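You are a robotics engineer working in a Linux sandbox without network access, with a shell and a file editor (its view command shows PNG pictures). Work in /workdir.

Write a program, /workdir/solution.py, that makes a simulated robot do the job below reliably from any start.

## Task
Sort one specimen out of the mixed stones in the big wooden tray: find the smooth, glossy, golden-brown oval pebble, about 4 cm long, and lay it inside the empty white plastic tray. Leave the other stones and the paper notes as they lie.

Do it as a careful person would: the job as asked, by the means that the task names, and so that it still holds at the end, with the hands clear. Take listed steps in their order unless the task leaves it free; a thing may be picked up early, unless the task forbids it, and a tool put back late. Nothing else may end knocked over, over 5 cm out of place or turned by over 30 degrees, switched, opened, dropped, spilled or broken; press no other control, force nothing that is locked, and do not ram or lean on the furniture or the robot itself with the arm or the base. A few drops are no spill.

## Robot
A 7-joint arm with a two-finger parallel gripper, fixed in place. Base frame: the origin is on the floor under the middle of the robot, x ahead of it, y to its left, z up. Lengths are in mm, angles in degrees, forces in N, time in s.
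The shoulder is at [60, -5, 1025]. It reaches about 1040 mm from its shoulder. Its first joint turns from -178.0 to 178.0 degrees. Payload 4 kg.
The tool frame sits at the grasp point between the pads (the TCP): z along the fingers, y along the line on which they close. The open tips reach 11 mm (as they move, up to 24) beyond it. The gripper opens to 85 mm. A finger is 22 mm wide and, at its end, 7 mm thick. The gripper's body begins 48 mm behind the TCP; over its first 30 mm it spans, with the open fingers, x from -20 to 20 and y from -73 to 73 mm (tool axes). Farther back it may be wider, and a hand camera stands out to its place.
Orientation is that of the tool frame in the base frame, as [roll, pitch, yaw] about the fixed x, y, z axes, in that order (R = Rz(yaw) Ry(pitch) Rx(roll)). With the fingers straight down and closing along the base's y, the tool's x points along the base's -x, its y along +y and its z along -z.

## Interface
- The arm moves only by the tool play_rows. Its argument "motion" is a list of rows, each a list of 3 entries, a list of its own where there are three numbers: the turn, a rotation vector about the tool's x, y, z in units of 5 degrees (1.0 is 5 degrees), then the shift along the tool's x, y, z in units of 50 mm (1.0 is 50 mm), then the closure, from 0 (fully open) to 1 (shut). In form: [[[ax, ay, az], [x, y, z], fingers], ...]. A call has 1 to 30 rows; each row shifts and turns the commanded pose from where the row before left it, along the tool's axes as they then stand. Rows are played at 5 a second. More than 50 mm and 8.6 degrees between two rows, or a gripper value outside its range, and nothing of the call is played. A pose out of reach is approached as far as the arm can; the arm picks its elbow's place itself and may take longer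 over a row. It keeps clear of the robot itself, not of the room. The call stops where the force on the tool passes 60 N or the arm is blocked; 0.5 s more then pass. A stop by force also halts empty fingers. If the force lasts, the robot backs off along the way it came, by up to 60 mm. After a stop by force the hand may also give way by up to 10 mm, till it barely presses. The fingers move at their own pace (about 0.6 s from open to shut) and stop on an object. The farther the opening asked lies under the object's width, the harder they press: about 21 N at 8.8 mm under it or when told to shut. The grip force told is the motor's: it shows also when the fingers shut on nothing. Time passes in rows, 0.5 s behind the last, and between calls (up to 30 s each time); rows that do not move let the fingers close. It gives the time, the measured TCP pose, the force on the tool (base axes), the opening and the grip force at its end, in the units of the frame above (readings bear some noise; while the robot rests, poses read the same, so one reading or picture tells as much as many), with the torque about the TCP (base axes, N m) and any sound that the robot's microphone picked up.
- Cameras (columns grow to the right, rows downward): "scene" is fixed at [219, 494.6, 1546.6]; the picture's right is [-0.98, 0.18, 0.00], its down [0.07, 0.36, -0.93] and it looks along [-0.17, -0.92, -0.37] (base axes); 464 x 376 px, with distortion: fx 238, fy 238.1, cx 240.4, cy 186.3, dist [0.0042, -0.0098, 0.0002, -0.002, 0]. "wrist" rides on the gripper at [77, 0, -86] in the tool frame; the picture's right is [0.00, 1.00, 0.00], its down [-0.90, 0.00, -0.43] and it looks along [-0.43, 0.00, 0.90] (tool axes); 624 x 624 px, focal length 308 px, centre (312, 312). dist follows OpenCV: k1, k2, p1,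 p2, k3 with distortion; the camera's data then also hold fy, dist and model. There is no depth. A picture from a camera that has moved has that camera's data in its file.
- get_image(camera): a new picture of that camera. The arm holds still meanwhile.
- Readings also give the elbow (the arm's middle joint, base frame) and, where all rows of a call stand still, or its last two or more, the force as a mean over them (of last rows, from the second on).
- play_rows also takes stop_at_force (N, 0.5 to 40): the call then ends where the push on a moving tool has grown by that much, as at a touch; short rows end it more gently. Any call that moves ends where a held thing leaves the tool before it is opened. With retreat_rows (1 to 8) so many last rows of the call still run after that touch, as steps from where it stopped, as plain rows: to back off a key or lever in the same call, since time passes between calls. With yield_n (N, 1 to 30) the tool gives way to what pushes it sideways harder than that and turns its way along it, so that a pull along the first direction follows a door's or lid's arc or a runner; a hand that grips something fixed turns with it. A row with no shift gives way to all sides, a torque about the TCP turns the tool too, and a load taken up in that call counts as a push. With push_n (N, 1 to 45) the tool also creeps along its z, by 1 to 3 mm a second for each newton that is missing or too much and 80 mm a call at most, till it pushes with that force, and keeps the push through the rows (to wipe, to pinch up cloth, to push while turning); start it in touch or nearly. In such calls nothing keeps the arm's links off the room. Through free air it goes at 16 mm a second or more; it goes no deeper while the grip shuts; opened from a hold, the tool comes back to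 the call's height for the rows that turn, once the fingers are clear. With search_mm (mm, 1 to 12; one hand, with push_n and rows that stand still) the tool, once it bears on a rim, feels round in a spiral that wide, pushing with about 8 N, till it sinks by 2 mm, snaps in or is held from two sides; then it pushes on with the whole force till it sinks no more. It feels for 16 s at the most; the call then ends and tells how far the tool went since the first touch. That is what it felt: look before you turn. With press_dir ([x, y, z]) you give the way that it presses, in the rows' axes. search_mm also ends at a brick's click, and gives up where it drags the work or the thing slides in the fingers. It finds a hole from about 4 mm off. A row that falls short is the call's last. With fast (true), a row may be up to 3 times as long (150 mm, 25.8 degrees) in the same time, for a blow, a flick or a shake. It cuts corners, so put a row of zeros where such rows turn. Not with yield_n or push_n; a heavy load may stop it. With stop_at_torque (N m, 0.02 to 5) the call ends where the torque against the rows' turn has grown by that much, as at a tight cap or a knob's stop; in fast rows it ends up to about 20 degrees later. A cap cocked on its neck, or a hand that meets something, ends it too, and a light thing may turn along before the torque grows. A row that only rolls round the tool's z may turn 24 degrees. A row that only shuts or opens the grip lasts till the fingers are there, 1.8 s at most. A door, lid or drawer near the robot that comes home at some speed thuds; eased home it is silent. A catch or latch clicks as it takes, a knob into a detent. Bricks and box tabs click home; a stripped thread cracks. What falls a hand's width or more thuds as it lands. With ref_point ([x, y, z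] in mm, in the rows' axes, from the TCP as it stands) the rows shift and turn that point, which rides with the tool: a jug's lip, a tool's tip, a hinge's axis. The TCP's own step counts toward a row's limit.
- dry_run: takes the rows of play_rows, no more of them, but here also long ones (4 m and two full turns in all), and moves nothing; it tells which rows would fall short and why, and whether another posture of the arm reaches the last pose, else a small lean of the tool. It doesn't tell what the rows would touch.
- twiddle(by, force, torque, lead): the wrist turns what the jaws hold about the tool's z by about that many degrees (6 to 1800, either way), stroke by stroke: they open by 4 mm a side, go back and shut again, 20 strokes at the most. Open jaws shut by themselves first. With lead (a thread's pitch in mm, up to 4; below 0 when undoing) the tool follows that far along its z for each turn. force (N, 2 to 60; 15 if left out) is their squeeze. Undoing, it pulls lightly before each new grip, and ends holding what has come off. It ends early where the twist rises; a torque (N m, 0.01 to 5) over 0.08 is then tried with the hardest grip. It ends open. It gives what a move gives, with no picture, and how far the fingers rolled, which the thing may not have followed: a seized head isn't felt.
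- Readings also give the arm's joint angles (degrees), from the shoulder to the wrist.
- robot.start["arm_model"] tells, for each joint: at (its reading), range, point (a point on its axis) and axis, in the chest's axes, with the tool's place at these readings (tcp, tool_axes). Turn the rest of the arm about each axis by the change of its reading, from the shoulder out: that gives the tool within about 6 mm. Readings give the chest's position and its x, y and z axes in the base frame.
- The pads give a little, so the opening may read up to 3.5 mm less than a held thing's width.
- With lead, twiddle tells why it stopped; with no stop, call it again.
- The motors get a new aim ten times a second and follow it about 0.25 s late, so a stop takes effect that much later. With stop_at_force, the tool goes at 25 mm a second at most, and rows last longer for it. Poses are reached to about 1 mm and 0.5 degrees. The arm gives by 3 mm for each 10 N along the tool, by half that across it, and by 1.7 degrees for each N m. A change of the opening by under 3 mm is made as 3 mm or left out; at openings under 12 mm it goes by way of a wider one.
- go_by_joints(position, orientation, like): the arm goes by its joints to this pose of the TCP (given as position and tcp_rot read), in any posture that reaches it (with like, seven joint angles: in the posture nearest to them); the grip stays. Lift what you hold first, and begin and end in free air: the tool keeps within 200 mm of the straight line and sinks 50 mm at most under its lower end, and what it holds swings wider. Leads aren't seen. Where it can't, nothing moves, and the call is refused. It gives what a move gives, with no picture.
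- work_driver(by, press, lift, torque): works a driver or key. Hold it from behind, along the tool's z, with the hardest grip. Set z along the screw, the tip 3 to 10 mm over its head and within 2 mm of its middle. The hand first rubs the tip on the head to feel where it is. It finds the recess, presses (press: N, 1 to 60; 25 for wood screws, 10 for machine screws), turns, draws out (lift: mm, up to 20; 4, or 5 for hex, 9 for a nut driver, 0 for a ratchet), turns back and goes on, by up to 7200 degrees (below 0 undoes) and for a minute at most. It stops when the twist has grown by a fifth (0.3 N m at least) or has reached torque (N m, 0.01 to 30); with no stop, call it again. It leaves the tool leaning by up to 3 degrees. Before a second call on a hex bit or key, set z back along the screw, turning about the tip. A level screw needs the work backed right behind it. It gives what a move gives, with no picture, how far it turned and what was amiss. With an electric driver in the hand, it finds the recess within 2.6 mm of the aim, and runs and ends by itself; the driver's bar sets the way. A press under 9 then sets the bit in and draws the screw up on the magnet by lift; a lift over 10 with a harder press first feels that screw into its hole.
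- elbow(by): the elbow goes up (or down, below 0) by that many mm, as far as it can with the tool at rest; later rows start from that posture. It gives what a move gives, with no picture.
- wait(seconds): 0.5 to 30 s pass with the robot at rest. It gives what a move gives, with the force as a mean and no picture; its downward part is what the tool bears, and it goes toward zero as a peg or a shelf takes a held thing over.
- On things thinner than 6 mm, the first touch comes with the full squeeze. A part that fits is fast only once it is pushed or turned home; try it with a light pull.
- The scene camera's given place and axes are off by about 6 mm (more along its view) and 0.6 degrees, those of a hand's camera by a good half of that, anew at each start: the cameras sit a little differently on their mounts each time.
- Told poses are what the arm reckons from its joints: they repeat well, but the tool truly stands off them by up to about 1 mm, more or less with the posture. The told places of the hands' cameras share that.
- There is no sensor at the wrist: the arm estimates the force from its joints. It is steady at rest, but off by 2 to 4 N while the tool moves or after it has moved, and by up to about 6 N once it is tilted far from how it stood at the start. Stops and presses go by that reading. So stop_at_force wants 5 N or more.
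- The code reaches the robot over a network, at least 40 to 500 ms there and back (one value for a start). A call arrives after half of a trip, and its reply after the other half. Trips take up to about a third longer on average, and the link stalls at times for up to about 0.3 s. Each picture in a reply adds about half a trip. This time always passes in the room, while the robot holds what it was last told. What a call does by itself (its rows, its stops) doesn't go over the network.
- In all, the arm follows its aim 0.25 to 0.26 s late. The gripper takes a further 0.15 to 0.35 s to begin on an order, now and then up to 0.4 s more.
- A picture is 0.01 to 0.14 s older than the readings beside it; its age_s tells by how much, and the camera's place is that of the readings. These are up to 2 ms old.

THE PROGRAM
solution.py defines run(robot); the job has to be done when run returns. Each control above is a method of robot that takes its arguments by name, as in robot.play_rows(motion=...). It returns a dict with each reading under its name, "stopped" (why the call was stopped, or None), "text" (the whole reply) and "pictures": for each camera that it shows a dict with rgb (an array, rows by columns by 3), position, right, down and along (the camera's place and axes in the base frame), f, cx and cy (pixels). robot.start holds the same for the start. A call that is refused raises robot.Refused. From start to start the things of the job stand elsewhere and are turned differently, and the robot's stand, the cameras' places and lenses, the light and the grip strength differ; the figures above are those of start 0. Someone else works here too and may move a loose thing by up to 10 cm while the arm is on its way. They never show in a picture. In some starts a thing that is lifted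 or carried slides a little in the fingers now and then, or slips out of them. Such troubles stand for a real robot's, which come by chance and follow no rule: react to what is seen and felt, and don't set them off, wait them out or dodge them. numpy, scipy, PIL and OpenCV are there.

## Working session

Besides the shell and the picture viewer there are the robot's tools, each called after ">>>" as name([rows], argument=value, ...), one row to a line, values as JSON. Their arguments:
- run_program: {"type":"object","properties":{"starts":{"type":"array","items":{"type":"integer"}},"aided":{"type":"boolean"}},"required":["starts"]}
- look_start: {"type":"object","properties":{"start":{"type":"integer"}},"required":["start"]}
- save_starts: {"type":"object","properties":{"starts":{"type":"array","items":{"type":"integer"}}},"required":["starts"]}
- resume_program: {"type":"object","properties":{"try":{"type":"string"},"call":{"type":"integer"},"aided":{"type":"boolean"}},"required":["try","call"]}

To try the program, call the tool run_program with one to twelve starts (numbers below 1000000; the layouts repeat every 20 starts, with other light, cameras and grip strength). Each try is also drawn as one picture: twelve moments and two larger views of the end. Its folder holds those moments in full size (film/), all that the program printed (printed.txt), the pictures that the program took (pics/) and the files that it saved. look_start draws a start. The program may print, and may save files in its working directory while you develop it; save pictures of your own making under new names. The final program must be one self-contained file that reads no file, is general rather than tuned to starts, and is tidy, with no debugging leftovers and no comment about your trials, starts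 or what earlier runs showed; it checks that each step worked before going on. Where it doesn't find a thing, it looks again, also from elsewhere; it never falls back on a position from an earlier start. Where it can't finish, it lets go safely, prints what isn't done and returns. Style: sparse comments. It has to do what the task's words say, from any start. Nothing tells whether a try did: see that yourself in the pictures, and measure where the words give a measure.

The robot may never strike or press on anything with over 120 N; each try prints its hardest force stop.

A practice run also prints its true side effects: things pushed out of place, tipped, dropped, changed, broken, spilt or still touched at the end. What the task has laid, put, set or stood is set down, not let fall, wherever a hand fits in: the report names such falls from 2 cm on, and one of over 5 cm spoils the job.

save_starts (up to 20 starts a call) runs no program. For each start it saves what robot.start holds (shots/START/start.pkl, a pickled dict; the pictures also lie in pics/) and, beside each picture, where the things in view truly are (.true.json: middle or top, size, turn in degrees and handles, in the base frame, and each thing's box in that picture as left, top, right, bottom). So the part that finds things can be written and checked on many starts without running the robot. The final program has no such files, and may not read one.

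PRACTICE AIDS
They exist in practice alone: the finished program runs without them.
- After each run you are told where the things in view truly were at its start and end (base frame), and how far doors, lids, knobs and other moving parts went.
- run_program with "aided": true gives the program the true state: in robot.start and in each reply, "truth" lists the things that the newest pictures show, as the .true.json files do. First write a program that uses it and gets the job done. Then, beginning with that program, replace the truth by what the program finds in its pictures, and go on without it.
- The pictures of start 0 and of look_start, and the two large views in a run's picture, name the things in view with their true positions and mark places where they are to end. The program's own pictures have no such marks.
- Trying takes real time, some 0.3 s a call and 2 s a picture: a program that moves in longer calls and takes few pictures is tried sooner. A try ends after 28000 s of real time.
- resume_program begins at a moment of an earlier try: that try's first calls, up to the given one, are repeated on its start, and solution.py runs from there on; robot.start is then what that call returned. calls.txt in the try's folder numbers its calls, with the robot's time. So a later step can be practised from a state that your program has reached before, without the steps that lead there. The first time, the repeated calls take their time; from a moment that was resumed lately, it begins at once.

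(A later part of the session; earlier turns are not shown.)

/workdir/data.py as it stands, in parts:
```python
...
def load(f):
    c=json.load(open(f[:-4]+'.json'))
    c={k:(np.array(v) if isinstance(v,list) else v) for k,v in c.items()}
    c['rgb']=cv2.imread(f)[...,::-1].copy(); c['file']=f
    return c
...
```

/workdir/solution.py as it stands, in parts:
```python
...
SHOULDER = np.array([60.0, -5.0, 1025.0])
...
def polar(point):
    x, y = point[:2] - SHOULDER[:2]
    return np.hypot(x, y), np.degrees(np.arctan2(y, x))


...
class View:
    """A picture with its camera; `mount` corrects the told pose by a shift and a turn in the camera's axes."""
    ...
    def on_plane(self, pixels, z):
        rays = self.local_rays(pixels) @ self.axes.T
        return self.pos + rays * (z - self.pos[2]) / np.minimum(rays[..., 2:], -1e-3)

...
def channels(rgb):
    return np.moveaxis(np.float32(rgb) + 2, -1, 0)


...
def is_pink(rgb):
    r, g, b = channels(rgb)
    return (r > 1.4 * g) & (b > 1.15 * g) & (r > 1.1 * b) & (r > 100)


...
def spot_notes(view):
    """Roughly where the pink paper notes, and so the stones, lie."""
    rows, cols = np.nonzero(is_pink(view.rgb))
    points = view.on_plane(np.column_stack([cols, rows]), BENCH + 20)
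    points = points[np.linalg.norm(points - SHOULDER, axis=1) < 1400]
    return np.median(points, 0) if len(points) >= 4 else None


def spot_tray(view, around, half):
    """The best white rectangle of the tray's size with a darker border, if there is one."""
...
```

```bash
cd /workdir && for d in runs/007_*; do echo == $d; cat $d/log.txt; done; cat runs/007_start100/calls.txt | cut -c1-150
```

```text
== runs/007_start100
measure [ 331.8 -725.1  817. ] [ 331.6 -722.8  819.7] 0.7734710031417525 [1.1 1.1 1.1 1.1] (150, 0, 0, 0) [3.1 0.4 6.5 0.2 0.1 0.2]
plan [ 331.7 -722.8  819.3] {'cost': 2.5, 'turn': -15.0, 'lean': 12.0, 'roll': 3.0, 'side': 0.0, 'raised': 0.0, 'depth': 5.8, 'offx': 0.8, 'intr': -2.2, 'brush': 0.2, 'width': 36.6}
hover [(np.float32(0.99), array([0., 1., 0.]))]
down [ 331.7 -722.2  819.3] [ 330.5 -718.8  835.5] [0.5 0.4 1. ] None
grip 36.8 29.1 36.61904322001052
carry Tray(centre=array([ 357.1, -359.7,  825. ]), yaw=126) Tray(centre=array([ 351.1, -361.7,  825. ]), yaw=126) 36.8
white 0.34126554894537586 1.0
set [ 349.9 -357.8  833.1] [-0.1  0.3 -0.3] stopped in row 8: the force on the tool changed by as much as was asked; the commanded pose now lies on the row's line, as far along as the tool got 36.8
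final Tray(centre=array([ 355.1, -361.7,  825. ]), yaw=126) [(np.float32(1.1690317), array([ 352.1, -362.7,  815.5]), 0)]
== runs/007_start101
measure [ 277.8 -725.1  817. ] [ 282.  -723.1  818.4] 0.6741600109374054 [1.1 1.1 1.1 1.1] (150, 0, 0, 0) [-5.5 -2.3  1.9 -0.1  0.3  0.3]
plan [ 281.9 -722.9  818.9] {'cost': 2.2, 'turn': -7.5, 'lean': 9.0, 'roll': 3.0, 'side': 0.0, 'raised': 0.0, 'depth': 6.4, 'offx': 1.3, 'intr': -1.4, 'brush': 0.2, 'width': 36.2}
hover [(np.float32(0.9), array([ 1., -2.,  0.]))]
down [ 282.2 -722.6  818.9] [ 281.  -720.2  834.8] [-0.4  0.5 -0.1] None
grip 36.8 32.6 36.19161516361119
carry Tray(centre=array([ 301.6, -344.5,  825. ]), yaw=18) Tray(centre=array([ 299.6, -346.5,  825. ]), yaw=18) 36.8
white 0.3488372093023256 1.0
set [ 297.9 -343.7  831.7] [ 0.2  0.5 -0.6] stopped in row 8: the force on the tool changed by as much as was asked; the commanded pose now lies on the row's line, as far along as the tool got 36.8
final Tray(centre=array([ 299.6, -346.5,  825. ]), yaw=12) [(np.float32(1.1652924), array([ 300.6, -346.5,  815.5]), 0)]
== runs/007_start102
measure [ 278.6 -777.   817. ] [ 281.5 -772.1  819.3] 0.9336484821846798 [1.1 1.1 1.1 1.1] (150, 0, 0, 0) [-1.  -0.6  1.2 -0.3 -0.3  0.1]
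plan [ 281.7 -772.2  819.5] {'cost': 3.1, 'turn': 7.5, 'lean': 18.0, 'roll': 0.0, 'side': 0.0, 'raised': 0.0, 'depth': 6.1, 'offx': 2.5, 'intr': -1.8, 'brush': 0.4, 'width': 35.3}
hover [(np.float32(0.84), array([-1.,  0.,  0.]))]
down [ 281.3 -772.3  819.5] [ 279.3 -767.6  835.1] [-0.3  0.  -0.5] None
grip 35.6 25.9 35.30976865600924
carry Tray(centre=array([ 155.4, -447.4,  825. ]), yaw=36) Tray(centre=array([ 157.4, -445.4,  825. ]), yaw=36) 35.6
white 0.2817739318550568 1.0
set [ 155.1 -440.7  830.8] [-0.  -0.1 -0.5] stopped in row 8: the force on the tool changed by as much as was asked; the commanded pose now lies on the row's line, as far along as the tool got 35.6
final Tray(centre=array([ 157.4, -445.4,  825. ]), yaw=36) [(np.float32(1.1541986), array([ 157.4, -446.4,  815.5]), 0)]
== runs/007_start105
measure [ 227.9 -722.7  817. ] [ 230.3 -723.4  819.5] 0.4426173683338639 [1.1 1.1 1.1 1.1] (0, 0, 0, 0) [-3.2 -0.8 -3.9 -0.1  0.2  0. ]
plan [ 230.3 -723.1  819.5] {'cost': 1.6, 'turn': 82.5, 'lean': 0.0, 'roll': -6.0, 'side': 0.0, 'raised': 0.0, 'depth': 7.1, 'offx': 1.0, 'intr': -1.5, 'brush': 0.0, 'width': 29.4}
hover [(np.float32(1.02), array([0., 0., 0.]))]
down [ 230.8 -722.8  819.5] [ 230.6 -721.1  835.4] [ 0.3 -0.3  0.5] None
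grip 30.0 44.3 29.374216029133635
carry Tray(centre=array([ 358.1, -384.8,  825. ]), yaw=156) Tray(centre=array([ 360.1, -386.8,  825. ]), yaw=156) 30.0
white 0.4602487831260141 1.0
set [ 360.3 -385.2  831.8] [ 0.7  0.5 -0.3] stopped in row 8: the force on the tool changed by as much as was asked; the commanded pose now lies on the row's line, as far along as the tool got 30.0
final Tray(centre=array([ 364.1, -386.8,  825. ]), yaw=156) [(np.float32(1.169689), array([ 360.1, -386.8,  815.5]), 0), (np.float32(0.56111497), array([ 257.1, -433.8,  815.5]), 0)]
1 5.0 s play_rows
2 5.2 s get_image
3 9.7 s play_rows
4 9.9 s get_image
5 13.6 s play_rows
6 13.8 s get_image
7 16.6 s play_rows
8 16.8 s get_image
9 19.6 s play_rows
10 19.8 s get_image
11 21.7 s play_rows
12 22.0 s get_image
13 28.7 s play_rows
14 30.1 s play_rows
15 30.4 s get_image
16 33.0 s play_rows
17 34.4 s play_rows
18 36.3 s play_rows
19 38.8 s play_rows
20 40.5 s play_rows
21 45.0 s play_rows
22 45.3 s get_image
23 47.5 s play_rows
24 47.8 s get_image
25 49.9 s play_rows
26 52.2 s play_rows
27 53.6 s play_rows
28 55.2 s play_rows
29 56.3 s play_rows
30 57.7 s play_rows
31 60.1 s play_rows
32 60.4 s get_image
```

View /workdir/runs/007_start100/film.png

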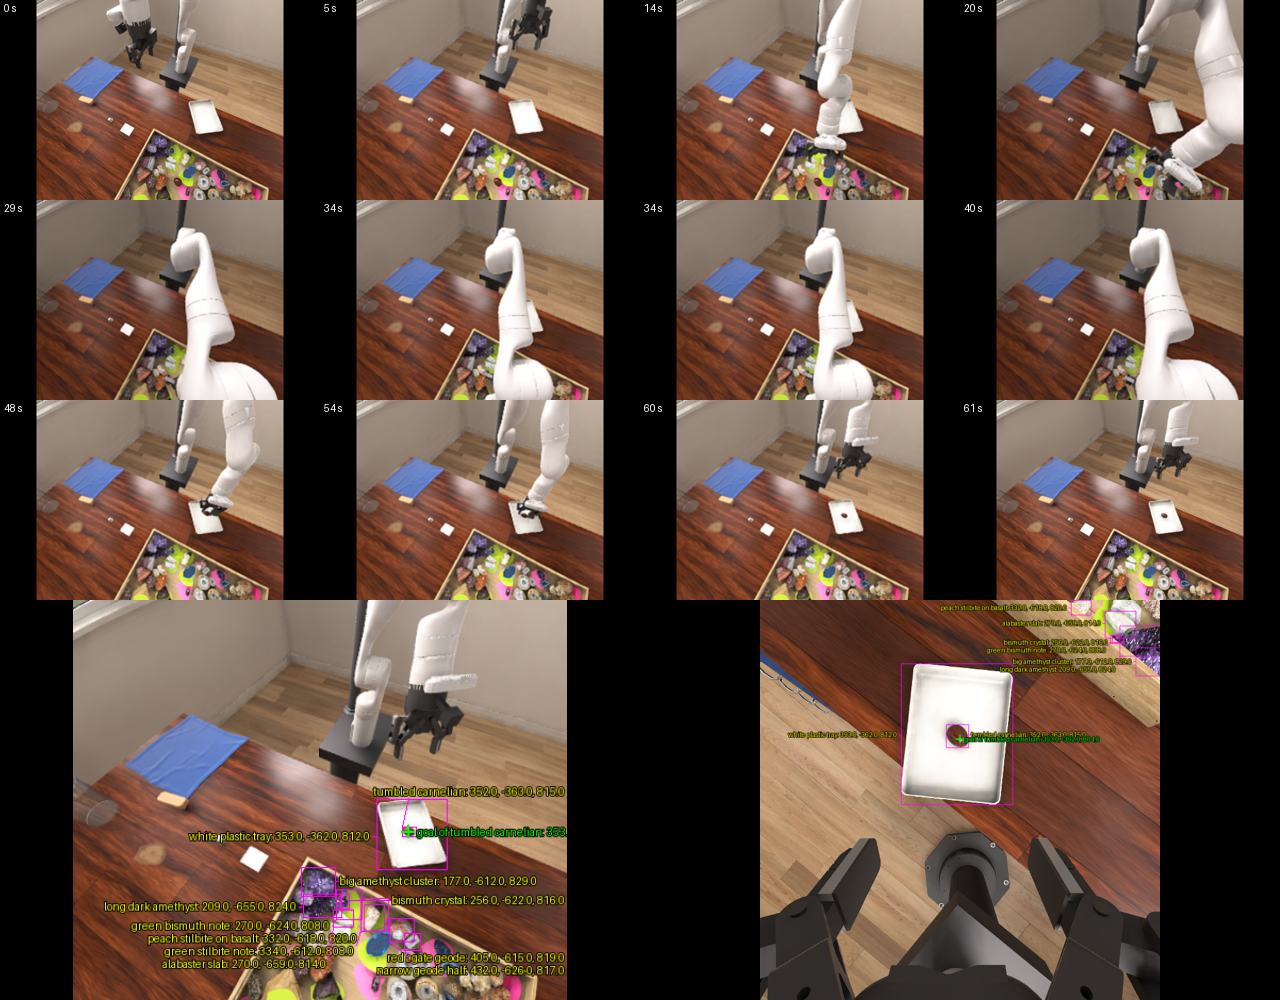

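>>> run_program(starts=[103,104,106,107,108,109,110,111])

```text
start 103: the program ran to its end; ended at 59 s after 32 calls; force stops 0; side effects: none; picture: runs/008_start103/film.png
truly, at the start (base frame, mm): tumbled carnelian middle [231.0, -723.0, 820.0], turned -180.0 degrees; wash tray top [100.0, -395.0, 804.0], turned 113.0 degrees; white plastic tray middle [100.0, -395.0, 812.0], turned 113.0 degrees; big amethyst cluster middle [77.0, -612.0, 829.0], turned -180.0 degrees; bismuth crystal middle [156.0, -622.0, 816.0], turned 180.0 degrees; green bismuth note middle [170.0, -624.0, 808.0], its own corners [[193.0, -601.0, 809.0], [151.0, -596.0, 808.0], [143.0, -648.0, 808.0], [198.0, -646.0, 808.0]], 100% lying open; peach stilbite on basalt middle [232.0, -618.0, 820.0], turned -180.0 degrees; green stilbite note middle [234.0, -612.0, 808.0], its own corners [[264.0, -590.0, 808.0], [206.0, -589.0, 808.0], [217.0, -641.0, 808.0], [255.0, -638.0, 808.0]], 100% lying open; long dark amethyst middle [109.0, -655.0, 824.0], turned -180.0 degrees; pale amethyst middle [59.0, -659.0, 829.0], turned 180.0 degrees; alabaster slab middle [170.0, -659.0, 814.0], turned 180.0 degrees; red agate geode middle [305.0, -615.0, 819.0], turned 180.0 degrees; green magnesite note middle [181.0, -673.0, 808.0], its own corners [[203.0, -643.0, 809.0], [156.0, -650.0, 808.0], [148.0, -690.0, 808.0], [207.0, -699.0, 808.0]], 100% lying open; white magnesite slab middle [175.0, -683.0, 815.0], turned 180.0 degrees; narrow geode half middle [332.0, -626.0, 817.0], turned 180.0 degrees
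truly, at the end (base frame, mm): tumbled carnelian middle [99.0, -398.0, 815.0], turned -180.0 degrees; wash tray top [100.0, -395.0, 804.0], turned 113.0 degrees; white plastic tray middle [100.0, -395.0, 812.0], turned 113.0 degrees; big amethyst cluster middle [77.0, -612.0, 829.0], turned -180.0 degrees; bismuth crystal middle [156.0, -622.0, 816.0], turned 180.0 degrees; green bismuth note middle [170.0, -624.0, 808.0], its own corners [[193.0, -601.0, 809.0], [151.0, -596.0, 808.0], [143.0, -648.0, 808.0], [198.0, -646.0, 808.0]], 100% lying open; peach stilbite on basalt middle [232.0, -618.0, 820.0], turned -180.0 degrees; green stilbite note middle [234.0, -612.0, 808.0], its own corners [[264.0, -590.0, 808.0], [206.0, -589.0, 808.0], [217.0, -641.0, 808.0], [255.0, -638.0, 808.0]], 100% lying open; long dark amethyst middle [109.0, -655.0, 824.0], turned -180.0 degrees; pale amethyst middle [59.0, -659.0, 829.0], turned 180.0 degrees; alabaster slab middle [170.0, -659.0, 814.0], turned 180.0 degrees; red agate geode middle [305.0, -615.0, 819.0], turned 180.0 degrees; green magnesite note middle [181.0, -673.0, 808.0], its own corners [[203.0, -643.0, 809.0], [156.0, -650.0, 808.0], [148.0, -690.0, 808.0], [207.0, -699.0, 808.0]], 100% lying open; white magnesite slab middle [175.0, -683.0, 815.0], turned 180.0 degrees
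The pebble lies in the white tray.

start 104: the program ran to its end; ended at 54 s after 32 calls; force stops 0; side effects: none; picture: runs/008_start104/film.png
truly, at the start (base frame, mm): tumbled carnelian middle [281.0, -724.0, 820.0], turned -180.0 degrees; wash tray top [277.0, -357.0, 804.0], turned 166.0 degrees; porcelain streak plate middle [-70.0, -640.0, 803.0], turned 180.0 degrees; steel pin magnet middle [-190.0, -640.0, 813.0], turned 180.0 degrees; big amethyst cluster middle [127.0, -612.0, 829.0], turned -180.0 degrees; pale amethyst middle [109.0, -659.0, 829.0], turned 180.0 degrees; white plastic tray middle [277.0, -357.0, 812.0], turned 166.0 degrees; long dark amethyst middle [159.0, -655.0, 824.0], turned 180.0 degrees
truly, at the end (base frame, mm): tumbled carnelian middle [278.0, -362.0, 815.0], turned 179.0 degrees; wash tray top [277.0, -357.0, 804.0], turned 166.0 degrees; white plastic tray middle [277.0, -357.0, 812.0], turned 166.0 degrees; big amethyst cluster middle [127.0, -612.0, 829.0], turned -180.0 degrees; peach stilbite on basalt middle [282.0, -619.0, 820.0], turned 180.0 degrees; green stilbite note middle [284.0, -612.0, 808.0], its own corners [[314.0, -591.0, 808.0], [256.0, -589.0, 808.0], [266.0, -641.0, 808.0], [305.0, -638.0, 808.0]], 100% lying open; bismuth crystal middle [206.0, -622.0, 816.0], turned 180.0 degrees; green bismuth note middle [220.0, -624.0, 808.0], its own corners [[243.0, -601.0, 809.0], [201.0, -596.0, 808.0], [193.0, -648.0, 808.0], [247.0, -646.0, 808.0]], 100% lying open; red agate geode middle [355.0, -615.0, 819.0], turned 180.0 degrees; long dark amethyst middle [159.0, -655.0, 824.0], turned 180.0 degrees; narrow geode half middle [382.0, -626.0, 817.0], turned 180.0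 degrees; alabaster slab middle [220.0, -659.0, 814.0], turned 180.0 degrees
The pebble lies in the white tray.

start 106: the program ran to its end; ended at 52 s after 32 calls; force stops 0; side effects: none; picture: runs/008_start106/film.png
truly, at the start (base frame, mm): tumbled carnelian middle [281.0, -774.0, 820.0], turned -180.0 degrees; wash tray top [208.0, -472.0, 804.0], turned -85.0 degrees; white plastic tray middle [208.0, -472.0, 812.0], turned -85.0 degrees; big amethyst cluster middle [127.0, -662.0, 829.0], turned -180.0 degrees; bismuth crystal middle [206.0, -672.0, 816.0], turned 180.0 degrees
truly, at the end (base frame, mm): tumbled carnelian middle [208.0, -473.0, 815.0], turned 180.0 degrees; wash tray top [208.0, -472.0, 804.0], turned -85.0 degrees; white plastic tray middle [208.0, -472.0, 812.0], turned -85.0 degrees; big amethyst cluster middle [127.0, -662.0, 829.0], turned -180.0 degrees; bismuth crystal middle [206.0, -672.0, 816.0], turned 180.0 degrees; green bismuth note middle [220.0, -674.0, 808.0], its own corners [[243.0, -651.0, 809.0], [201.0, -646.0, 808.0], [193.0, -698.0, 808.0], [247.0, -696.0, 808.0]], 100% lying open; peach stilbite on basalt middle [282.0, -669.0, 820.0], turned 180.0 degrees; green stilbite note middle [284.0, -662.0, 808.0], its own corners [[314.0, -641.0, 808.0], [256.0, -639.0, 808.0], [266.0, -691.0, 808.0], [305.0, -688.0, 808.0]], 100% lying open; long dark amethyst middle [159.0, -705.0, 824.0], turned 180.0 degrees; pale amethyst middle [109.0, -709.0, 829.0], turned 180.0 degrees; alabaster slab middle [220.0, -709.0, 814.0], turned 180.0 degrees; red agate geode middle [355.0, -665.0, 819.0], turned 180.0 degrees; green magnesite note middle [231.0, -723.0, 808.0], its own corners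 [[252.0, -694.0, 809.0], [206.0, -700.0, 808.0], [198.0, -740.0, 808.0], [257.0, -750.0, 808.0]], 100% lying open; narrow geode half middle [382.0, -676.0, 817.0], turned 180.0 degrees; small dark amethyst middle [100.0, -733.0, 818.0], turned 180.0 degrees; white magnesite slab middle [224.0, -733.0, 815.0], turned 180.0 degrees
The pebble lies in the white tray.

start 107: the program ran to its end; ended at 52 s after 32 calls; force stops 0; side effects: none; picture: runs/008_start107/film.png
truly, at the start (base frame, mm): tumbled carnelian middle [281.0, -723.0, 820.0], turned -180.0 degrees; wash tray top [212.0, -418.0, 804.0], turned -55.0 degrees; white plastic tray middle [212.0, -418.0, 812.0], turned -55.0 degrees; big amethyst cluster middle [127.0, -612.0, 829.0], turned -180.0 degrees; pale amethyst middle [109.0, -659.0, 829.0], turned 180.0 degrees; bismuth crystal middle [206.0, -622.0, 816.0], turned 180.0 degrees; long dark amethyst middle [159.0, -655.0, 824.0], turned -180.0 degrees; pink amethyst note middle [129.0, -651.0, 808.0], its own corners [[151.0, -626.0, 808.0], [102.0, -633.0, 808.0], [107.0, -672.0, 808.0], [149.0, -677.0, 808.0]], 100% lying open; green bismuth note middle [220.0, -624.0, 808.0], its own corners [[243.0, -601.0, 809.0], [201.0, -596.0, 808.0], [193.0, -648.0, 808.0], [248.0, -646.0, 808.0]], 100% lying open; small dark amethyst middle [101.0, -683.0, 818.0], turned 180.0 degrees
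truly, at the end (base frame, mm): tumbled carnelian middle [211.0, -421.0, 815.0], turned 180.0 degrees; wash tray top [212.0, -418.0, 804.0], turned -55.0 degrees; white plastic tray middle [212.0, -418.0, 812.0], turned -55.0 degrees; big amethyst cluster middle [127.0, -612.0, 829.0], turned -180.0 degrees; bismuth crystal middle [206.0, -622.0, 816.0], turned 180.0 degrees; green bismuth note middle [220.0, -624.0, 808.0], its own corners [[243.0, -601.0, 809.0], [201.0, -596.0, 808.0], [193.0, -648.0, 808.0], [248.0, -646.0, 808.0]], 100% lying open; peach stilbite on basalt middle [282.0, -618.0, 820.0], turned -180.0 degrees; green stilbite note middle [284.0, -612.0, 808.0], its own corners [[314.0, -590.0, 808.0], [256.0, -589.0, 808.0], [267.0, -641.0, 808.0], [305.0, -638.0, 808.0]], 100% lying open; long dark amethyst middle [159.0, -655.0, 824.0], turned -180.0 degrees; pink amethyst note middle [129.0, -651.0, 808.0], its own corners [[151.0, -626.0, 808.0], [102.0, -633.0, 808.0], [107.0, -672.0, 808.0], [149.0, -677.0, 808.0]], 100% lying open; pale amethyst middle [109.0, -659.0, 829.0], turned 180.0 degrees; alabaster slab middle [220.0, -659.0, 814.0], turned 180.0 degrees; red agate geode middle [355.0, -615.0, 819.0], turned 180.0 degrees; green magnesite note middle [231.0, -673.0, 808.0], its own corners [[253.0, -643.0, 809.0], [206.0, -650.0, 808.0], [198.0, -690.0, 808.0], [257.0, -699.0, 808.0]], 100% lying open; small dark amethyst middle [101.0, -683.0, 818.0], turned 180.0 degrees; narrow geode half middle [382.0, -626.0, 817.0], turned 180.0 degrees
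The pebble lies in the white tray.

start 108: the program ran to its end; ended at 67 s after 32 calls; force stops 0; side effects: none; picture: runs/008_start108/film.png
truly, at the start (base frame, mm): tumbled carnelian middle [231.0, -723.0, 820.0], turned -180.0 degrees; wash tray top [106.0, -421.0, 804.0], turned -109.0 degrees; white plastic tray middle [106.0, -421.0, 812.0], turned -109.0 degrees; big amethyst cluster middle [77.0, -612.0, 829.0], turned -180.0 degrees; bismuth crystal middle [156.0, -622.0, 816.0], turned 180.0 degrees; green bismuth note middle [170.0, -624.0, 808.0], its own corners [[193.0, -601.0, 809.0], [151.0, -596.0, 808.0], [143.0, -648.0, 808.0], [198.0, -646.0, 808.0]], 100% lying open; peach stilbite on basalt middle [232.0, -618.0, 820.0], turned -180.0 degrees; green stilbite note middle [234.0, -612.0, 808.0], its own corners [[264.0, -590.0, 808.0], [206.0, -589.0, 808.0], [217.0, -641.0, 808.0], [255.0, -638.0, 808.0]], 100% lying open; long dark amethyst middle [109.0, -655.0, 824.0], turned -180.0 degrees; pale amethyst middle [59.0, -659.0, 829.0], turned 180.0 degrees; alabaster slab middle [170.0, -659.0, 814.0], turned 180.0 degrees; red agate geode middle [305.0, -615.0, 819.0], turned 180.0 degrees; green magnesite note middle [181.0, -673.0, 808.0], its own corners [[203.0, -643.0, 809.0], [156.0, -650.0, 808.0], [148.0, -690.0, 808.0], [207.0, -699.0, 808.0]], 100% lying open; white magnesite slab middle [175.0, -683.0, 815.0], turned 180.0 degrees; narrow geode half middle [332.0, -626.0, 817.0], turned 180.0 degrees
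truly, at the end (base frame, mm): tumbled carnelian middle [104.0, -421.0, 815.0], turned -178.0 degrees; wash tray top [106.0, -421.0, 804.0], turned -109.0 degrees; white plastic tray middle [106.0, -421.0, 812.0], turned -109.0 degrees; big amethyst cluster middle [77.0, -612.0, 829.0], turned -180.0 degrees; bismuth crystal middle [156.0, -622.0, 816.0], turned 180.0 degrees; green bismuth note middle [170.0, -624.0, 808.0], its own corners [[193.0, -601.0, 809.0], [151.0, -596.0, 808.0], [143.0, -648.0, 808.0], [198.0, -646.0, 808.0]], 100% lying open; peach stilbite on basalt middle [232.0, -618.0, 820.0], turned -180.0 degrees; green stilbite note middle [234.0, -612.0, 808.0], its own corners [[264.0, -590.0, 808.0], [206.0, -589.0, 808.0], [217.0, -641.0, 808.0], [255.0, -638.0, 808.0]], 100% lying open; long dark amethyst middle [109.0, -655.0, 824.0], turned -180.0 degrees; pale amethyst middle [59.0, -659.0, 829.0], turned 180.0 degrees; alabaster slab middle [170.0, -659.0, 814.0], turned 180.0 degrees; red agate geode middle [305.0, -615.0, 819.0], turned 180.0 degrees; green magnesite note middle [181.0, -673.0, 808.0], its own corners [[203.0, -643.0, 809.0], [156.0, -650.0, 808.0], [148.0, -690.0, 808.0], [207.0, -699.0, 808.0]], 100% lying open; narrow geode half middle [332.0, -626.0, 817.0], turned 180.0 degrees; blue agate slice middle [265.0, -664.0, 811.0], turned 180.0 degrees; porcelain streak plate middle [-120.0, -640.0, 803.0], turned -180.0 degrees
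The pebble lies in the white tray.

start 109: the program ran to its end; ended at 49 s after 32 calls; force stops 0; side effects: none; picture: runs/008_start109/film.png
truly, at the start (base frame, mm): tumbled carnelian middle [281.0, -724.0, 820.0], turned -180.0 degrees; wash tray top [402.0, -432.0, 804.0], turned -13.0 degrees; big amethyst cluster middle [127.0, -612.0, 829.0], turned -180.0 degrees; pale amethyst middle [109.0, -659.0, 829.0], turned 180.0 degrees; porcelain streak plate middle [-70.0, -640.0, 803.0], turned 180.0 degrees; long dark amethyst middle [159.0, -655.0, 824.0], turned 180.0 degrees; small dark amethyst middle [100.0, -683.0, 818.0], turned 180.0 degrees; bismuth crystal middle [206.0, -622.0, 816.0], turned 180.0 degrees; green bismuth note middle [220.0, -624.0, 808.0], its own corners [[243.0, -601.0, 809.0], [201.0, -596.0, 808.0], [193.0, -648.0, 808.0], [247.0, -646.0, 808.0]], 100% lying open; steel pin magnet middle [-190.0, -640.0, 813.0], turned 180.0 degrees; grey and purple jasper middle [121.0, -719.0, 822.0], turned 180.0 degrees; alabaster slab middle [220.0, -659.0, 814.0], turned 180.0 degrees; peach stilbite on basalt middle [282.0, -619.0, 820.0], turned 180.0 degrees; green magnesite note middle [231.0, -673.0, 808.0], its own corners [[252.0, -644.0, 809.0], [206.0, -650.0, 808.0], [198.0, -690.0, 808.0], [257.0, -700.0, 808.0]], 100% lying open; white magnesite slab middle [224.0, -683.0, 815.0], turned 180.0 degrees; long pink dolomite middle [193.0, -718.0, 816.0], turned 180.0 degrees
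truly, at the end (base frame, mm): tumbled carnelian middle [401.0, -432.0, 815.0], turned 180.0 degrees; wash tray top [402.0, -432.0, 804.0], turned -13.0 degrees; white plastic tray middle [402.0, -432.0, 812.0], turned -13.0 degrees; red agate geode middle [355.0, -615.0, 819.0], turned 180.0 degrees; peach stilbite on basalt middle [282.0, -619.0, 820.0], turned 180.0 degrees; green stilbite note middle [284.0, -612.0, 808.0], its own corners [[314.0, -591.0, 808.0], [256.0, -589.0, 808.0], [266.0, -641.0, 808.0], [305.0, -638.0, 808.0]], 100% lying open; narrow geode half middle [382.0, -626.0, 817.0], turned 180.0 degrees; dark blue dyed geode half middle [449.0, -612.0, 817.0], turned 180.0 degrees; green bismuth note middle [220.0, -624.0, 808.0], its own corners [[243.0, -601.0, 809.0], [201.0, -596.0, 808.0], [193.0, -648.0, 808.0], [247.0, -646.0, 808.0]], 100% lying open; bismuth crystal middle [206.0, -622.0, 816.0], turned 180.0 degrees; pink geodes note middle [453.0, -626.0, 808.0], its own corners [[476.0, -596.0, 808.0], [427.0, -604.0, 808.0], [426.0, -647.0, 808.0], [476.0, -655.0, 808.0]], 100% lying open; big amethyst cluster middle [127.0, -612.0, 829.0], turned -180.0 degrees; small grey geode half middle [419.0, -654.0, 816.0], turned 180.0 degrees; blue agate slice middle [315.0, -665.0, 811.0], turned 180.0 degrees; teal dyed geode half middle [472.0, -637.0, 817.0], turned 180.0 degrees; wide pink geode half middle [381.0, -672.0, 822.0], turned 180.0 degrees
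The pebble lies in the white tray.

start 110: the program ran to its end; ended at 56 s after 32 calls; force stops 0; side effects: none; picture: runs/008_start110/film.png
truly, at the start (base frame, mm): tumbled carnelian middle [281.0, -724.0, 820.0], turned -180.0 degrees; wash tray top [281.0, -405.0, 804.0], turned -133.0 degrees; white plastic tray middle [281.0, -405.0, 812.0], turned -133.0 degrees; small bismuth bar middle [199.0, -603.0, 812.0], turned 180.0 degrees; peach stilbite on basalt middle [282.0, -619.0, 820.0], turned 180.0 degrees; big amethyst cluster middle [127.0, -612.0, 829.0], turned -180.0 degrees; green stilbite note middle [284.0, -612.0, 808.0], its own corners [[314.0, -591.0, 808.0], [256.0, -589.0, 808.0], [266.0, -641.0, 808.0], [305.0, -638.0, 808.0]], 100% lying open
truly, at the end (base frame, mm): tumbled carnelian middle [280.0, -405.0, 815.0], turned 180.0 degrees; wash tray top [281.0, -405.0, 804.0], turned -133.0 degrees; white plastic tray middle [281.0, -405.0, 812.0], turned -133.0 degrees; small bismuth bar middle [199.0, -603.0, 812.0], turned 180.0 degrees; big amethyst cluster middle [127.0, -612.0, 829.0], turned -180.0 degrees; peach stilbite on basalt middle [282.0, -619.0, 820.0], turned 180.0 degrees; bismuth crystal middle [206.0, -622.0, 816.0], turned 180.0 degrees; green stilbite note middle [284.0, -612.0, 808.0], its own corners [[314.0, -591.0, 808.0], [256.0, -589.0, 808.0], [266.0, -641.0, 808.0], [305.0, -638.0, 808.0]], 100% lying open; green bismuth note middle [220.0, -624.0, 808.0], its own corners [[243.0, -601.0, 809.0], [201.0, -596.0, 808.0], [193.0, -648.0, 808.0], [247.0, -646.0, 808.0]], 100% lying open; red agate geode middle [355.0, -615.0, 819.0], turned 180.0 degrees; long dark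 amethyst middle [159.0, -655.0, 824.0], turned 180.0 degrees; alabaster slab middle [220.0, -659.0, 814.0], turned 180.0 degrees; narrow geode half middle [382.0, -626.0, 817.0], turned 180.0 degrees; pale amethyst middle [109.0, -659.0, 829.0], turned 180.0 degrees; green magnesite note middle [231.0, -673.0, 808.0], its own corners [[252.0, -644.0, 809.0], [206.0, -650.0, 808.0], [198.0, -690.0, 808.0], [257.0, -700.0, 808.0]], 100% lying open; blue agate slice middle [315.0, -665.0, 811.0], turned 180.0 degrees
The pebble lies in the white tray.

start 111: the program ran to its end; ended at 57 s after 32 calls; force stops 0; side effects: none; picture: runs/008_start111/film.png
truly, at the start (base frame, mm): tumbled carnelian middle [231.0, -724.0, 820.0], turned -180.0 degrees; wash tray top [346.0, -452.0, 804.0], turned -168.0 degrees; white plastic tray middle [346.0, -452.0, 812.0], turned -168.0 degrees
truly, at the end (base frame, mm): tumbled carnelian middle [347.0, -453.0, 815.0], turned -176.0 degrees; wash tray top [346.0, -452.0, 804.0], turned -168.0 degrees; white plastic tray middle [346.0, -452.0, 812.0], turned -168.0 degrees; red agate geode middle [305.0, -615.0, 819.0], turned 180.0 degrees; peach stilbite on basalt middle [232.0, -619.0, 820.0], turned 180.0 degrees; green stilbite note middle [234.0, -612.0, 808.0], its own corners [[264.0, -591.0, 808.0], [206.0, -589.0, 808.0], [216.0, -641.0, 808.0], [255.0, -638.0, 808.0]], 100% lying open; narrow geode half middle [332.0, -626.0, 817.0], turned 180.0 degrees; dark blue dyed geode half middle [399.0, -612.0, 817.0], turned 180.0 degrees; green bismuth note middle [170.0, -624.0, 808.0], its own corners [[193.0, -601.0, 809.0], [151.0, -596.0, 808.0], [143.0, -648.0, 808.0], [197.0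, -646.0, 808.0]], 100% lying open; bismuth crystal middle [156.0, -622.0, 816.0], turned 180.0 degrees; pink geodes note middle [403.0, -626.0, 808.0], its own corners [[426.0, -596.0, 808.0], [377.0, -604.0, 808.0], [376.0, -647.0, 808.0], [426.0, -655.0, 808.0]], 100% lying open; small grey geode half middle [369.0, -654.0, 816.0], turned 180.0 degrees; teal dyed geode half middle [422.0, -637.0, 817.0], turned 180.0 degrees; blue agate slice middle [265.0, -665.0, 811.0], turned 180.0 degrees; wide pink geode half middle [331.0, -672.0, 822.0], turned 180.0 degrees; big amethyst cluster middle [77.0, -612.0, 829.0], turned -180.0 degrees
The pebble lies in the white tray.
```

```bash
cd /workdir && cat data.py && cat t7.py && for d in runs/008_*; do echo == $d; grep -E "plan|down|grip|measure" $d/log.txt | cut -c1-210; done
```

```text
import json,glob,cv2,numpy as np
def load(f):
    c=json.load(open(f[:-4]+'.json'))
    c={k:(np.array(v) if isinstance(v,list) else v) for k,v in c.items()}
    c['rgb']=cv2.imread(f)[...,::-1].copy(); c['file']=f
    return c
def run(d):
    fs=sorted(glob.glob(d+'/pics/*wrist.png'))
    T=json.load(open(d+'/truth.json'))
    return [load(f) for f in fs],[{o['name']:o for o in t} for t in T]
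RUNS=sorted(glob.glob('runs/003_*')+glob.glob('runs/004_*'),key=lambda d:int(d.split('start')[1]))
TAB=sorted(glob.glob('runs/005_*'))
def proj(c,p):
    d=np.asarray(p,float)-c['position']; z=d@c['along']
    return np.array([c['cx']+c['f']*(d@c['right'])/z,c['cy']+c['f']*(d@c['down'])/z]),z
import data
from solution import *
import pickle,time
np.set_printoptions(precision=1,suppress=True,linewidth=200)
print([ (None if (s:=spot_notes(View(pickle.load(open(f'shots/{i}/start.pkl','rb'))['pictures']['scene']))) is None else np.round(polar(s)).tolist()) for i in range(20)])
ims=[]
def draw(V,peb,R,g):
    grid=level_grid(peb.centre,60,0.4); grid[...,2]=peb.centre[2]-6
    im=V[3].sample(grid)[0].copy()
    h=R.solid[R.cells(grid)]-(peb.centre[2]-11.5); im[(h>5)]=im[h>5]//2+np.uint8([0,0,110])
    if g:
        hp=hand_points(np.array([g.opening]),np.array([g.width]))[0][:60]@g.rot.T+g.position
        for p in hp: cv2.circle(im,tuple(np.int32((p[:2]-grid[0,0,:2])/.4)),2,(255,255,255),-1)
    return im[:,::-1]
for d,i in [(d,3) for d in data.RUNS]+[(d,i) for d in data.TAB for i in (4,9,14)]:
    P,T=data.run(d); V=[View(p,85) for p in P[i:i+4]]; m=calibrate(V,np.zeros(6))
    c=np.array(T[i+3]['tumbled carnelian']['centre']); t0=time.time()
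    S=[(v,*s[0]) for v in V if (s:=spot_pebbles(v,c+[5,3,-3],115))]
    if len(S)<2: print(d,i,'none'); continue
    seeing,sc,pts,yaws=zip(*S); ce,miss=triangulate(seeing,pts)
    peb=fit_pebble(seeing,ce,yaws[-1]); R=Relief(V,peb); g=plan_grasp(peb,R)
    print(d[5:],len(S),'%.2f %.1f'%(np.mean(sc),miss),peb.centre-c,int(polar(c)[0]),' '.join(f'{k}={v:.1f}' for k,v in plan_grasp.info.items()) if g else None,'%.1fs'%(time.time()-t0))
    ims.append(draw(V,peb,R,g))
while len(ims)%7: ims.append(ims[0]*0)
cv2.imwrite('v/m.png',cv2.resize(np.vstack([np.hstack(ims[i:i+7]) for i in range(0,len(ims),7)])[...,::-1],None,fx=.85,fy=.85,interpolation=cv2.INTER_AREA))
== runs/008_start103
measure [ 232.  -727.9  817. ] [ 230.9 -722.4  819.3] 0.4943254716810829 [1.1 1.1 1.1 1.1] (150, 0, 0, 0) [-0.4  3.4  5.8 -0.1 -0.  -0.1]
plan [ 231.  -722.1  819.2] {'cost': 1.7, 'turn': 75.0, 'lean': 0.0, 'roll': -6.0, 'side': 0.0, 'raised': 0.0, 'depth': 7.1, 'offx': 0.1, 'intr': -1.8, 'brush': 0.1, 'width': 29.5}
down [ 230.  -722.7  819.2] [ 230.1 -721.   835.2] [ 0.5 -0.2 -0.6] None
grip 30.0 29.6 29.46023927989414
== runs/008_start104
measure [ 283.6 -722.9  817. ] [ 280.5 -722.   820.2] 0.5657229265532836 [1.1 1.1 1.1 1.1] (150, 0, 0, 0) [ 0.   0.4  4.9  0.   0.2 -0.1]
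plan [ 280.7 -722.   819.4] {'cost': 2.1, 'turn': -7.5, 'lean': 9.0, 'roll': 3.0, 'side': 0.0, 'raised': 0.0, 'depth': 6.4, 'offx': 1.2, 'intr': -2.1, 'brush': 0.1, 'width': 36.4}
down [ 280.9 -721.5  819.4] [ 279.7 -719.1  835.3] [0.3 0.1 0.6] None
grip 36.8 26.3 36.41415794878512
== runs/008_start106
measure [ 283.9 -779.   817. ] [ 280.9 -774.6  820.7] 1.091967467222539 [1.1 1.1 1.1 1.1] (150, 0, 0, 0) [ 3.6  1.2  1.4 -0.1 -0.4 -0. ]
plan [ 281.2 -774.4  820.4] {'cost': 3.2, 'turn': 0.0, 'lean': 18.0, 'roll': 0.0, 'side': 0.0, 'raised': 0.0, 'depth': 6.0, 'offx': 2.0, 'intr': -1.9, 'brush': 0.6, 'width': 35.9}
down [ 281.2 -774.5  820.4] [ 279.8 -769.6  836. ] [-0.3 -0.1  1. ] None
grip 36.3 37.6 35.86630081437129
== runs/008_start107
measure [ 285.1 -722.5  817. ] [ 280.7 -723.9  819.7] 0.7303869240744743 [1.1 1.1 1.1 1.1] (150, 0, 0, 0) [ 2.4 -0.1  1.9  0.1  0.1  0.4]
plan [ 280.6 -723.7  819.5] {'cost': 2.3, 'turn': -7.5, 'lean': 9.0, 'roll': 3.0, 'side': 0.0, 'raised': 0.0, 'depth': 6.3, 'offx': 1.3, 'intr': -1.9, 'brush': 0.2, 'width': 36.8}
down [ 280.7 -722.9  819.5] [ 279.5 -720.6  835.4] [-0.7 -0.4 -0.2] None
grip 36.8 31.8 36.84706498616114
== runs/008_start108
measure [ 235.  -723.7  817. ] [ 232.4 -723.4  819.5] 0.43792603019197884 [1.1 1.1 1.1 1.1] (0, 0, 0, 0) [ 2.   0.8 -1.  -0.  -0.1  0.1]
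plan [ 232.5 -723.   819.4] {'cost': 1.9, 'turn': 67.5, 'lean': 9.0, 'roll': -3.0, 'side': 0.0, 'raised': 0.0, 'depth': 6.5, 'offx': 1.1, 'intr': -1.7, 'brush': 0.0, 'width': 29.3}
down [ 233.  -722.5  819.4] [ 230.6 -721.2  835.8] [ 0.3  0.6 -0.4] None
grip 29.7 40.3 29.274265342033676
== runs/008_start109
measure [ 279.9 -720.2  817. ] [ 280.8 -723.3  821.7] 0.4692772633685028 [1.1 1.1 1.1 1.1] (0, 0, 0, 0) [ 0.3 -4.8  0.5 -0.2 -0.2  0.2]
plan [ 280.9 -723.2  820.3] {'cost': 2.1, 'turn': -7.5, 'lean': 9.0, 'roll': 3.0, 'side': 0.0, 'raised': 0.0, 'depth': 6.4, 'offx': 1.2, 'intr': -2.2, 'brush': 0.1, 'width': 36.0}
down [ 280.8 -724.   820.3] [ 279.5 -721.7  836.2] [-0.7  0.4  0.3] None
grip 36.8 22.5 35.950977284792785
== runs/008_start110
measure [ 280.1 -723.9  817. ] [ 280.4 -723.6  819.5] 0.3994330926245621 [1.1 1.1 1.1 1.1] (150, 0, 0, 0) [-0.4 -0.6 -0.3 -0.1  0.1 -0.2]
plan [ 280.5 -723.4  819.3] {'cost': 2.3, 'turn': -7.5, 'lean': 9.0, 'roll': 3.0, 'side': 0.0, 'raised': 0.0, 'depth': 6.4, 'offx': 1.2, 'intr': -1.9, 'brush': 0.3, 'width': 36.2}
down [ 280.2 -723.4  819.3] [ 278.9 -721.1  835.2] [-0.4 -0.3  0.6] None
grip 36.7 34.5 36.1582687859118
== runs/008_start111
measure [ 224.7 -725.2  817. ] [ 229.5 -723.3  820.4] 0.48407590688129903 [1.1 1.1 1.1 1.1] (150, 0, 0, 0) [-3.9  0.6 -2.9 -0.2 -0.2  0.1]
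plan [ 229.7 -723.4  820.1] {'cost': 2.0, 'turn': 75.0, 'lean': 3.0, 'roll': -6.0, 'side': 0.0, 'raised': 0.0, 'depth': 6.6, 'offx': 0.0, 'intr': -2.2, 'brush': 0.1, 'width': 29.4}
down [ 230.  -723.8  820.1] [ 229.2 -722.   836.6] [ 0.2 -0.5  0.1] None
grip 30.0 26.0 29.44350595779664
```

```bash
cd /workdir && cp solution.py dev.py && cat > t8.py <<'EOF'
from dev import *
import pickle
np.set_printoptions(precision=1,suppress=True,linewidth=200)
import json,glob
for i in range(20):
    s=pickle.load(open(f'shots/{i}/start.pkl','rb'))
    v=View(s['pictures']['scene']); w=View(s['pictures']['wrist'],85)
    r,g,b=channels(v.rgb)
    out=[]
    for m in (is_pink(v.rgb),(r>1.25*g)&(b>1.08*g)&(r>1.05*b)&(r>100),(g>1.5*b)&(g>1.0*r)&(g>90)):
        rows,cols=np.nonzero(m); p=v.on_plane(np.column_stack([cols,rows]),820); p=p[np.linalg.norm(p-SHOULDER,axis=1)<1400]
        out.append((len(p),np.round(polar(np.median(p,0))).tolist() if len(p) else None))
    ws=spot_notes(w)
    print(i,out,None if ws is None else np.round(polar(ws)), round(polar(np.array(s['position']))[1]))
ims=[cv2.resize(pickle.load(open(f'shots/{i}/start.pkl','rb'))['pictures']['scene']['rgb'],(580,470)) for i in (5,9)]
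cv2.imwrite('v/m.png',np.hstack(ims)[...,::-1])
EOF
python3 t8.py
```

```text
0 [(41, [1026.0, -79.0]), (64, [1022.0, -79.0]), (539, [1236.0, -34.0])] [882. -46.] -28
1 [(1114, [789.0, -70.0]), (1285, [790.0, -70.0]), (2100, [739.0, -74.0])] [722. -60.] -116
2 [(5, [1051.0, -81.0]), (30, [757.0, -125.0]), (85, [1001.0, -77.0])] [819. -72.] -79
3 [(1073, [784.0, -74.0]), (1201, [781.0, -74.0]), (1743, [851.0, -80.0])] [701. -64.] -57
4 [(18, [962.0, -80.0]), (47, [951.0, -81.0]), (251, [1140.0, -35.0])] [731. -58.] -37
5 [(0, None), (5, [894.0, -142.0]), (145, [1173.0, -35.0])] [703. -64.] -67
6 [(1144, [1025.0, -80.0]), (1230, [1023.0, -80.0]), (1515, [889.0, -77.0])] [768. -62.] -111
7 [(1923, [959.0, -80.0]), (2062, [959.0, -80.0]), (3275, [883.0, -74.0])] [837. -49.] -35
8 [(1993, [938.0, -84.0]), (2199, [936.0, -83.0]), (3382, [862.0, -79.0])] [707. -62.] -49
9 [(0, None), (11, [1012.0, -82.0]), (173, [1226.0, -41.0])] None -18
10 [(894, [794.0, -73.0]), (971, [766.0, -81.0]), (2618, [733.0, -75.0])] [731. -60.] -104
11 [(1899, [932.0, -82.0]), (2068, [931.0, -82.0]), (2617, [852.0, -79.0])] [695. -63.] -109
12 [(861, [992.0, -83.0]), (934, [992.0, -83.0]), (1523, [893.0, -78.0])] None -131
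13 [(732, [855.0, -66.0]), (809, [855.0, -66.0]), (2163, [771.0, -72.0])] [777. -61.] -58
14 [(13, [1048.0, -78.0]), (22, [1051.0, -78.0]), (180, [850.0, -69.0])] [802. -58.] -48
15 [(1715, [1015.0, -83.0]), (1831, [1014.0, -83.0]), (3905, [923.0, -79.0])] [813. -75.] -118
16 [(11, [950.0, -77.0]), (23, [948.0, -77.0]), (263, [1187.0, -32.0])] [835. -44.] -26
17 [(11, [1074.0, -78.0]), (17, [1080.0, -78.0]), (118, [877.0, -66.0])] [794. -59.] -99
18 [(2079, [891.0, -81.0]), (2308, [890.0, -81.0]), (4230, [865.0, -78.0])] [727. -67.] -80
19 [(1633, [767.0, -71.0]), (1754, [767.0, -71.0]), (2374, [717.0, -76.0])] [776. -70.] -89
```

View /workdir/v/m.png

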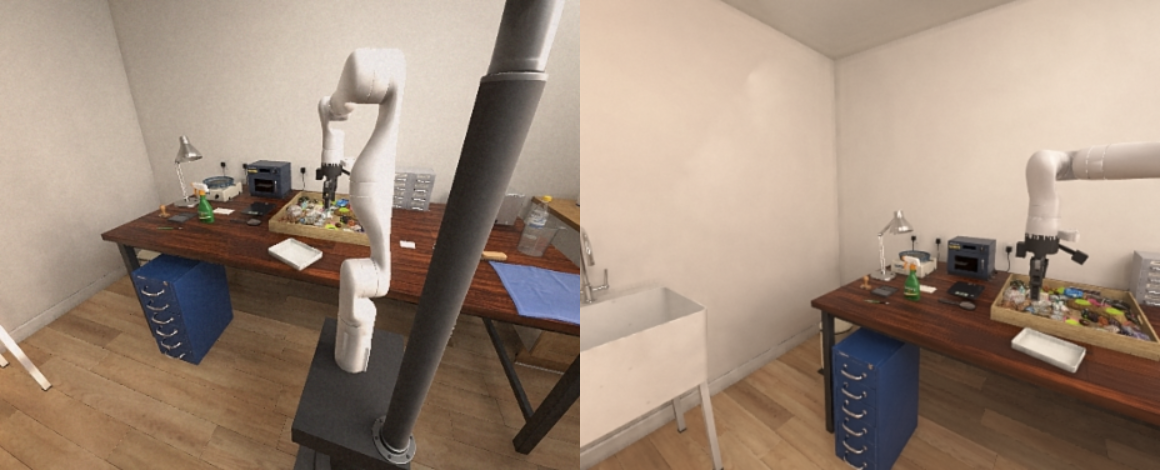

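```bash
cd /workdir && cat > t9.py <<'EOF'
from dev import *
import pickle,time
np.set_printoptions(precision=0,suppress=True,linewidth=200)
import json,glob
for i in range(20):
    s=pickle.load(open(f'shots/{i}/start.pkl','rb'))
    v=View(s['pictures']['scene']); w=View(s['pictures']['wrist'],85)
    T=[o for f in glob.glob(f'shots/{i}/pics/*.true.json') for o in (lambda j: j if isinstance(j,list) else j.get('things',j))(json.load(open(f))) if o['name']=='white plastic tray']
    t0=time.time()
    print(i,[None if (t:=spot_tray(x,SHOULDER,700)) is None else t.centre for x in (v,w)],T[0].get('centre') if T else None,round(time.time()-t0,1))
EOF
python3 t9.py
```

```text
0 [array([ 358., -375.,  825.]), array([ 358., -359.,  825.])] [353.0, -362.0, 812.0] 2.5
1 [array([-722., -579.,  825.]), array([ 282., -351.,  825.])] None 2.5
2 [array([ 154., -431.,  825.]), array([ 158., -451.,  825.])] [158.0, -445.0, 812.0] 2.4
3 [array([ 102., -403.,  825.]), array([  98., -395.,  825.])] [100.0, -395.0, 812.0] 2.4
4 [array([ 282., -323.,  825.]), array([ 278., -355.,  825.])] [277.0, -357.0, 812.0] 2.5
5 [array([ 354., -367.,  825.]), array([ 362., -383.,  825.])] [365.0, -386.0, 812.0] 2.5
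6 [array([ 206., -467.,  825.]), array([ 198., -475.,  825.])] [208.0, -472.0, 812.0] 2.5
7 [array([ 214., -423.,  825.]), None] [212.0, -418.0, 812.0] 2.5
8 [array([ 110., -419.,  825.]), array([ 110., -415.,  825.])] [106.0, -421.0, 812.0] 2.5
9 [array([ 382., -435.,  825.]), array([ 406., -431.,  825.])] [402.0, -432.0, 812.0] 2.5
10 [array([ 286., -415.,  825.]), array([ 274., -411.,  825.])] None 2.5
11 [array([ 350., -451.,  825.]), array([ 310., -439.,  825.])] None 2.5
12 [array([   2., -455.,  825.]), array([  -6., -451.,  825.])] [1.0, -450.0, 812.0] 2.5
13 [array([ 422., -455.,  825.]), array([ 426., -447.,  825.])] [430.0, -447.0, 812.0] 2.6
14 [array([ 370., -403.,  825.]), array([ 402., -439.,  825.])] [411.0, -443.0, 812.0] 2.6
15 [array([ 138., -503.,  825.]), array([ 138., -491.,  825.])] [146.0, -496.0, 812.0] 2.5
16 [array([ 170., -375.,  825.]), None] [172.0, -391.0, 812.0] 2.5
17 [array([ 478., -443.,  825.]), None] None 2.5
18 [None, array([  54., -399.,  825.])] [57.0, -399.0, 812.0] 2.5
19 [array([  70., -375.,  825.]), array([  58., -351.,  825.])] [60.0, -350.0, 812.0] 2.5
```

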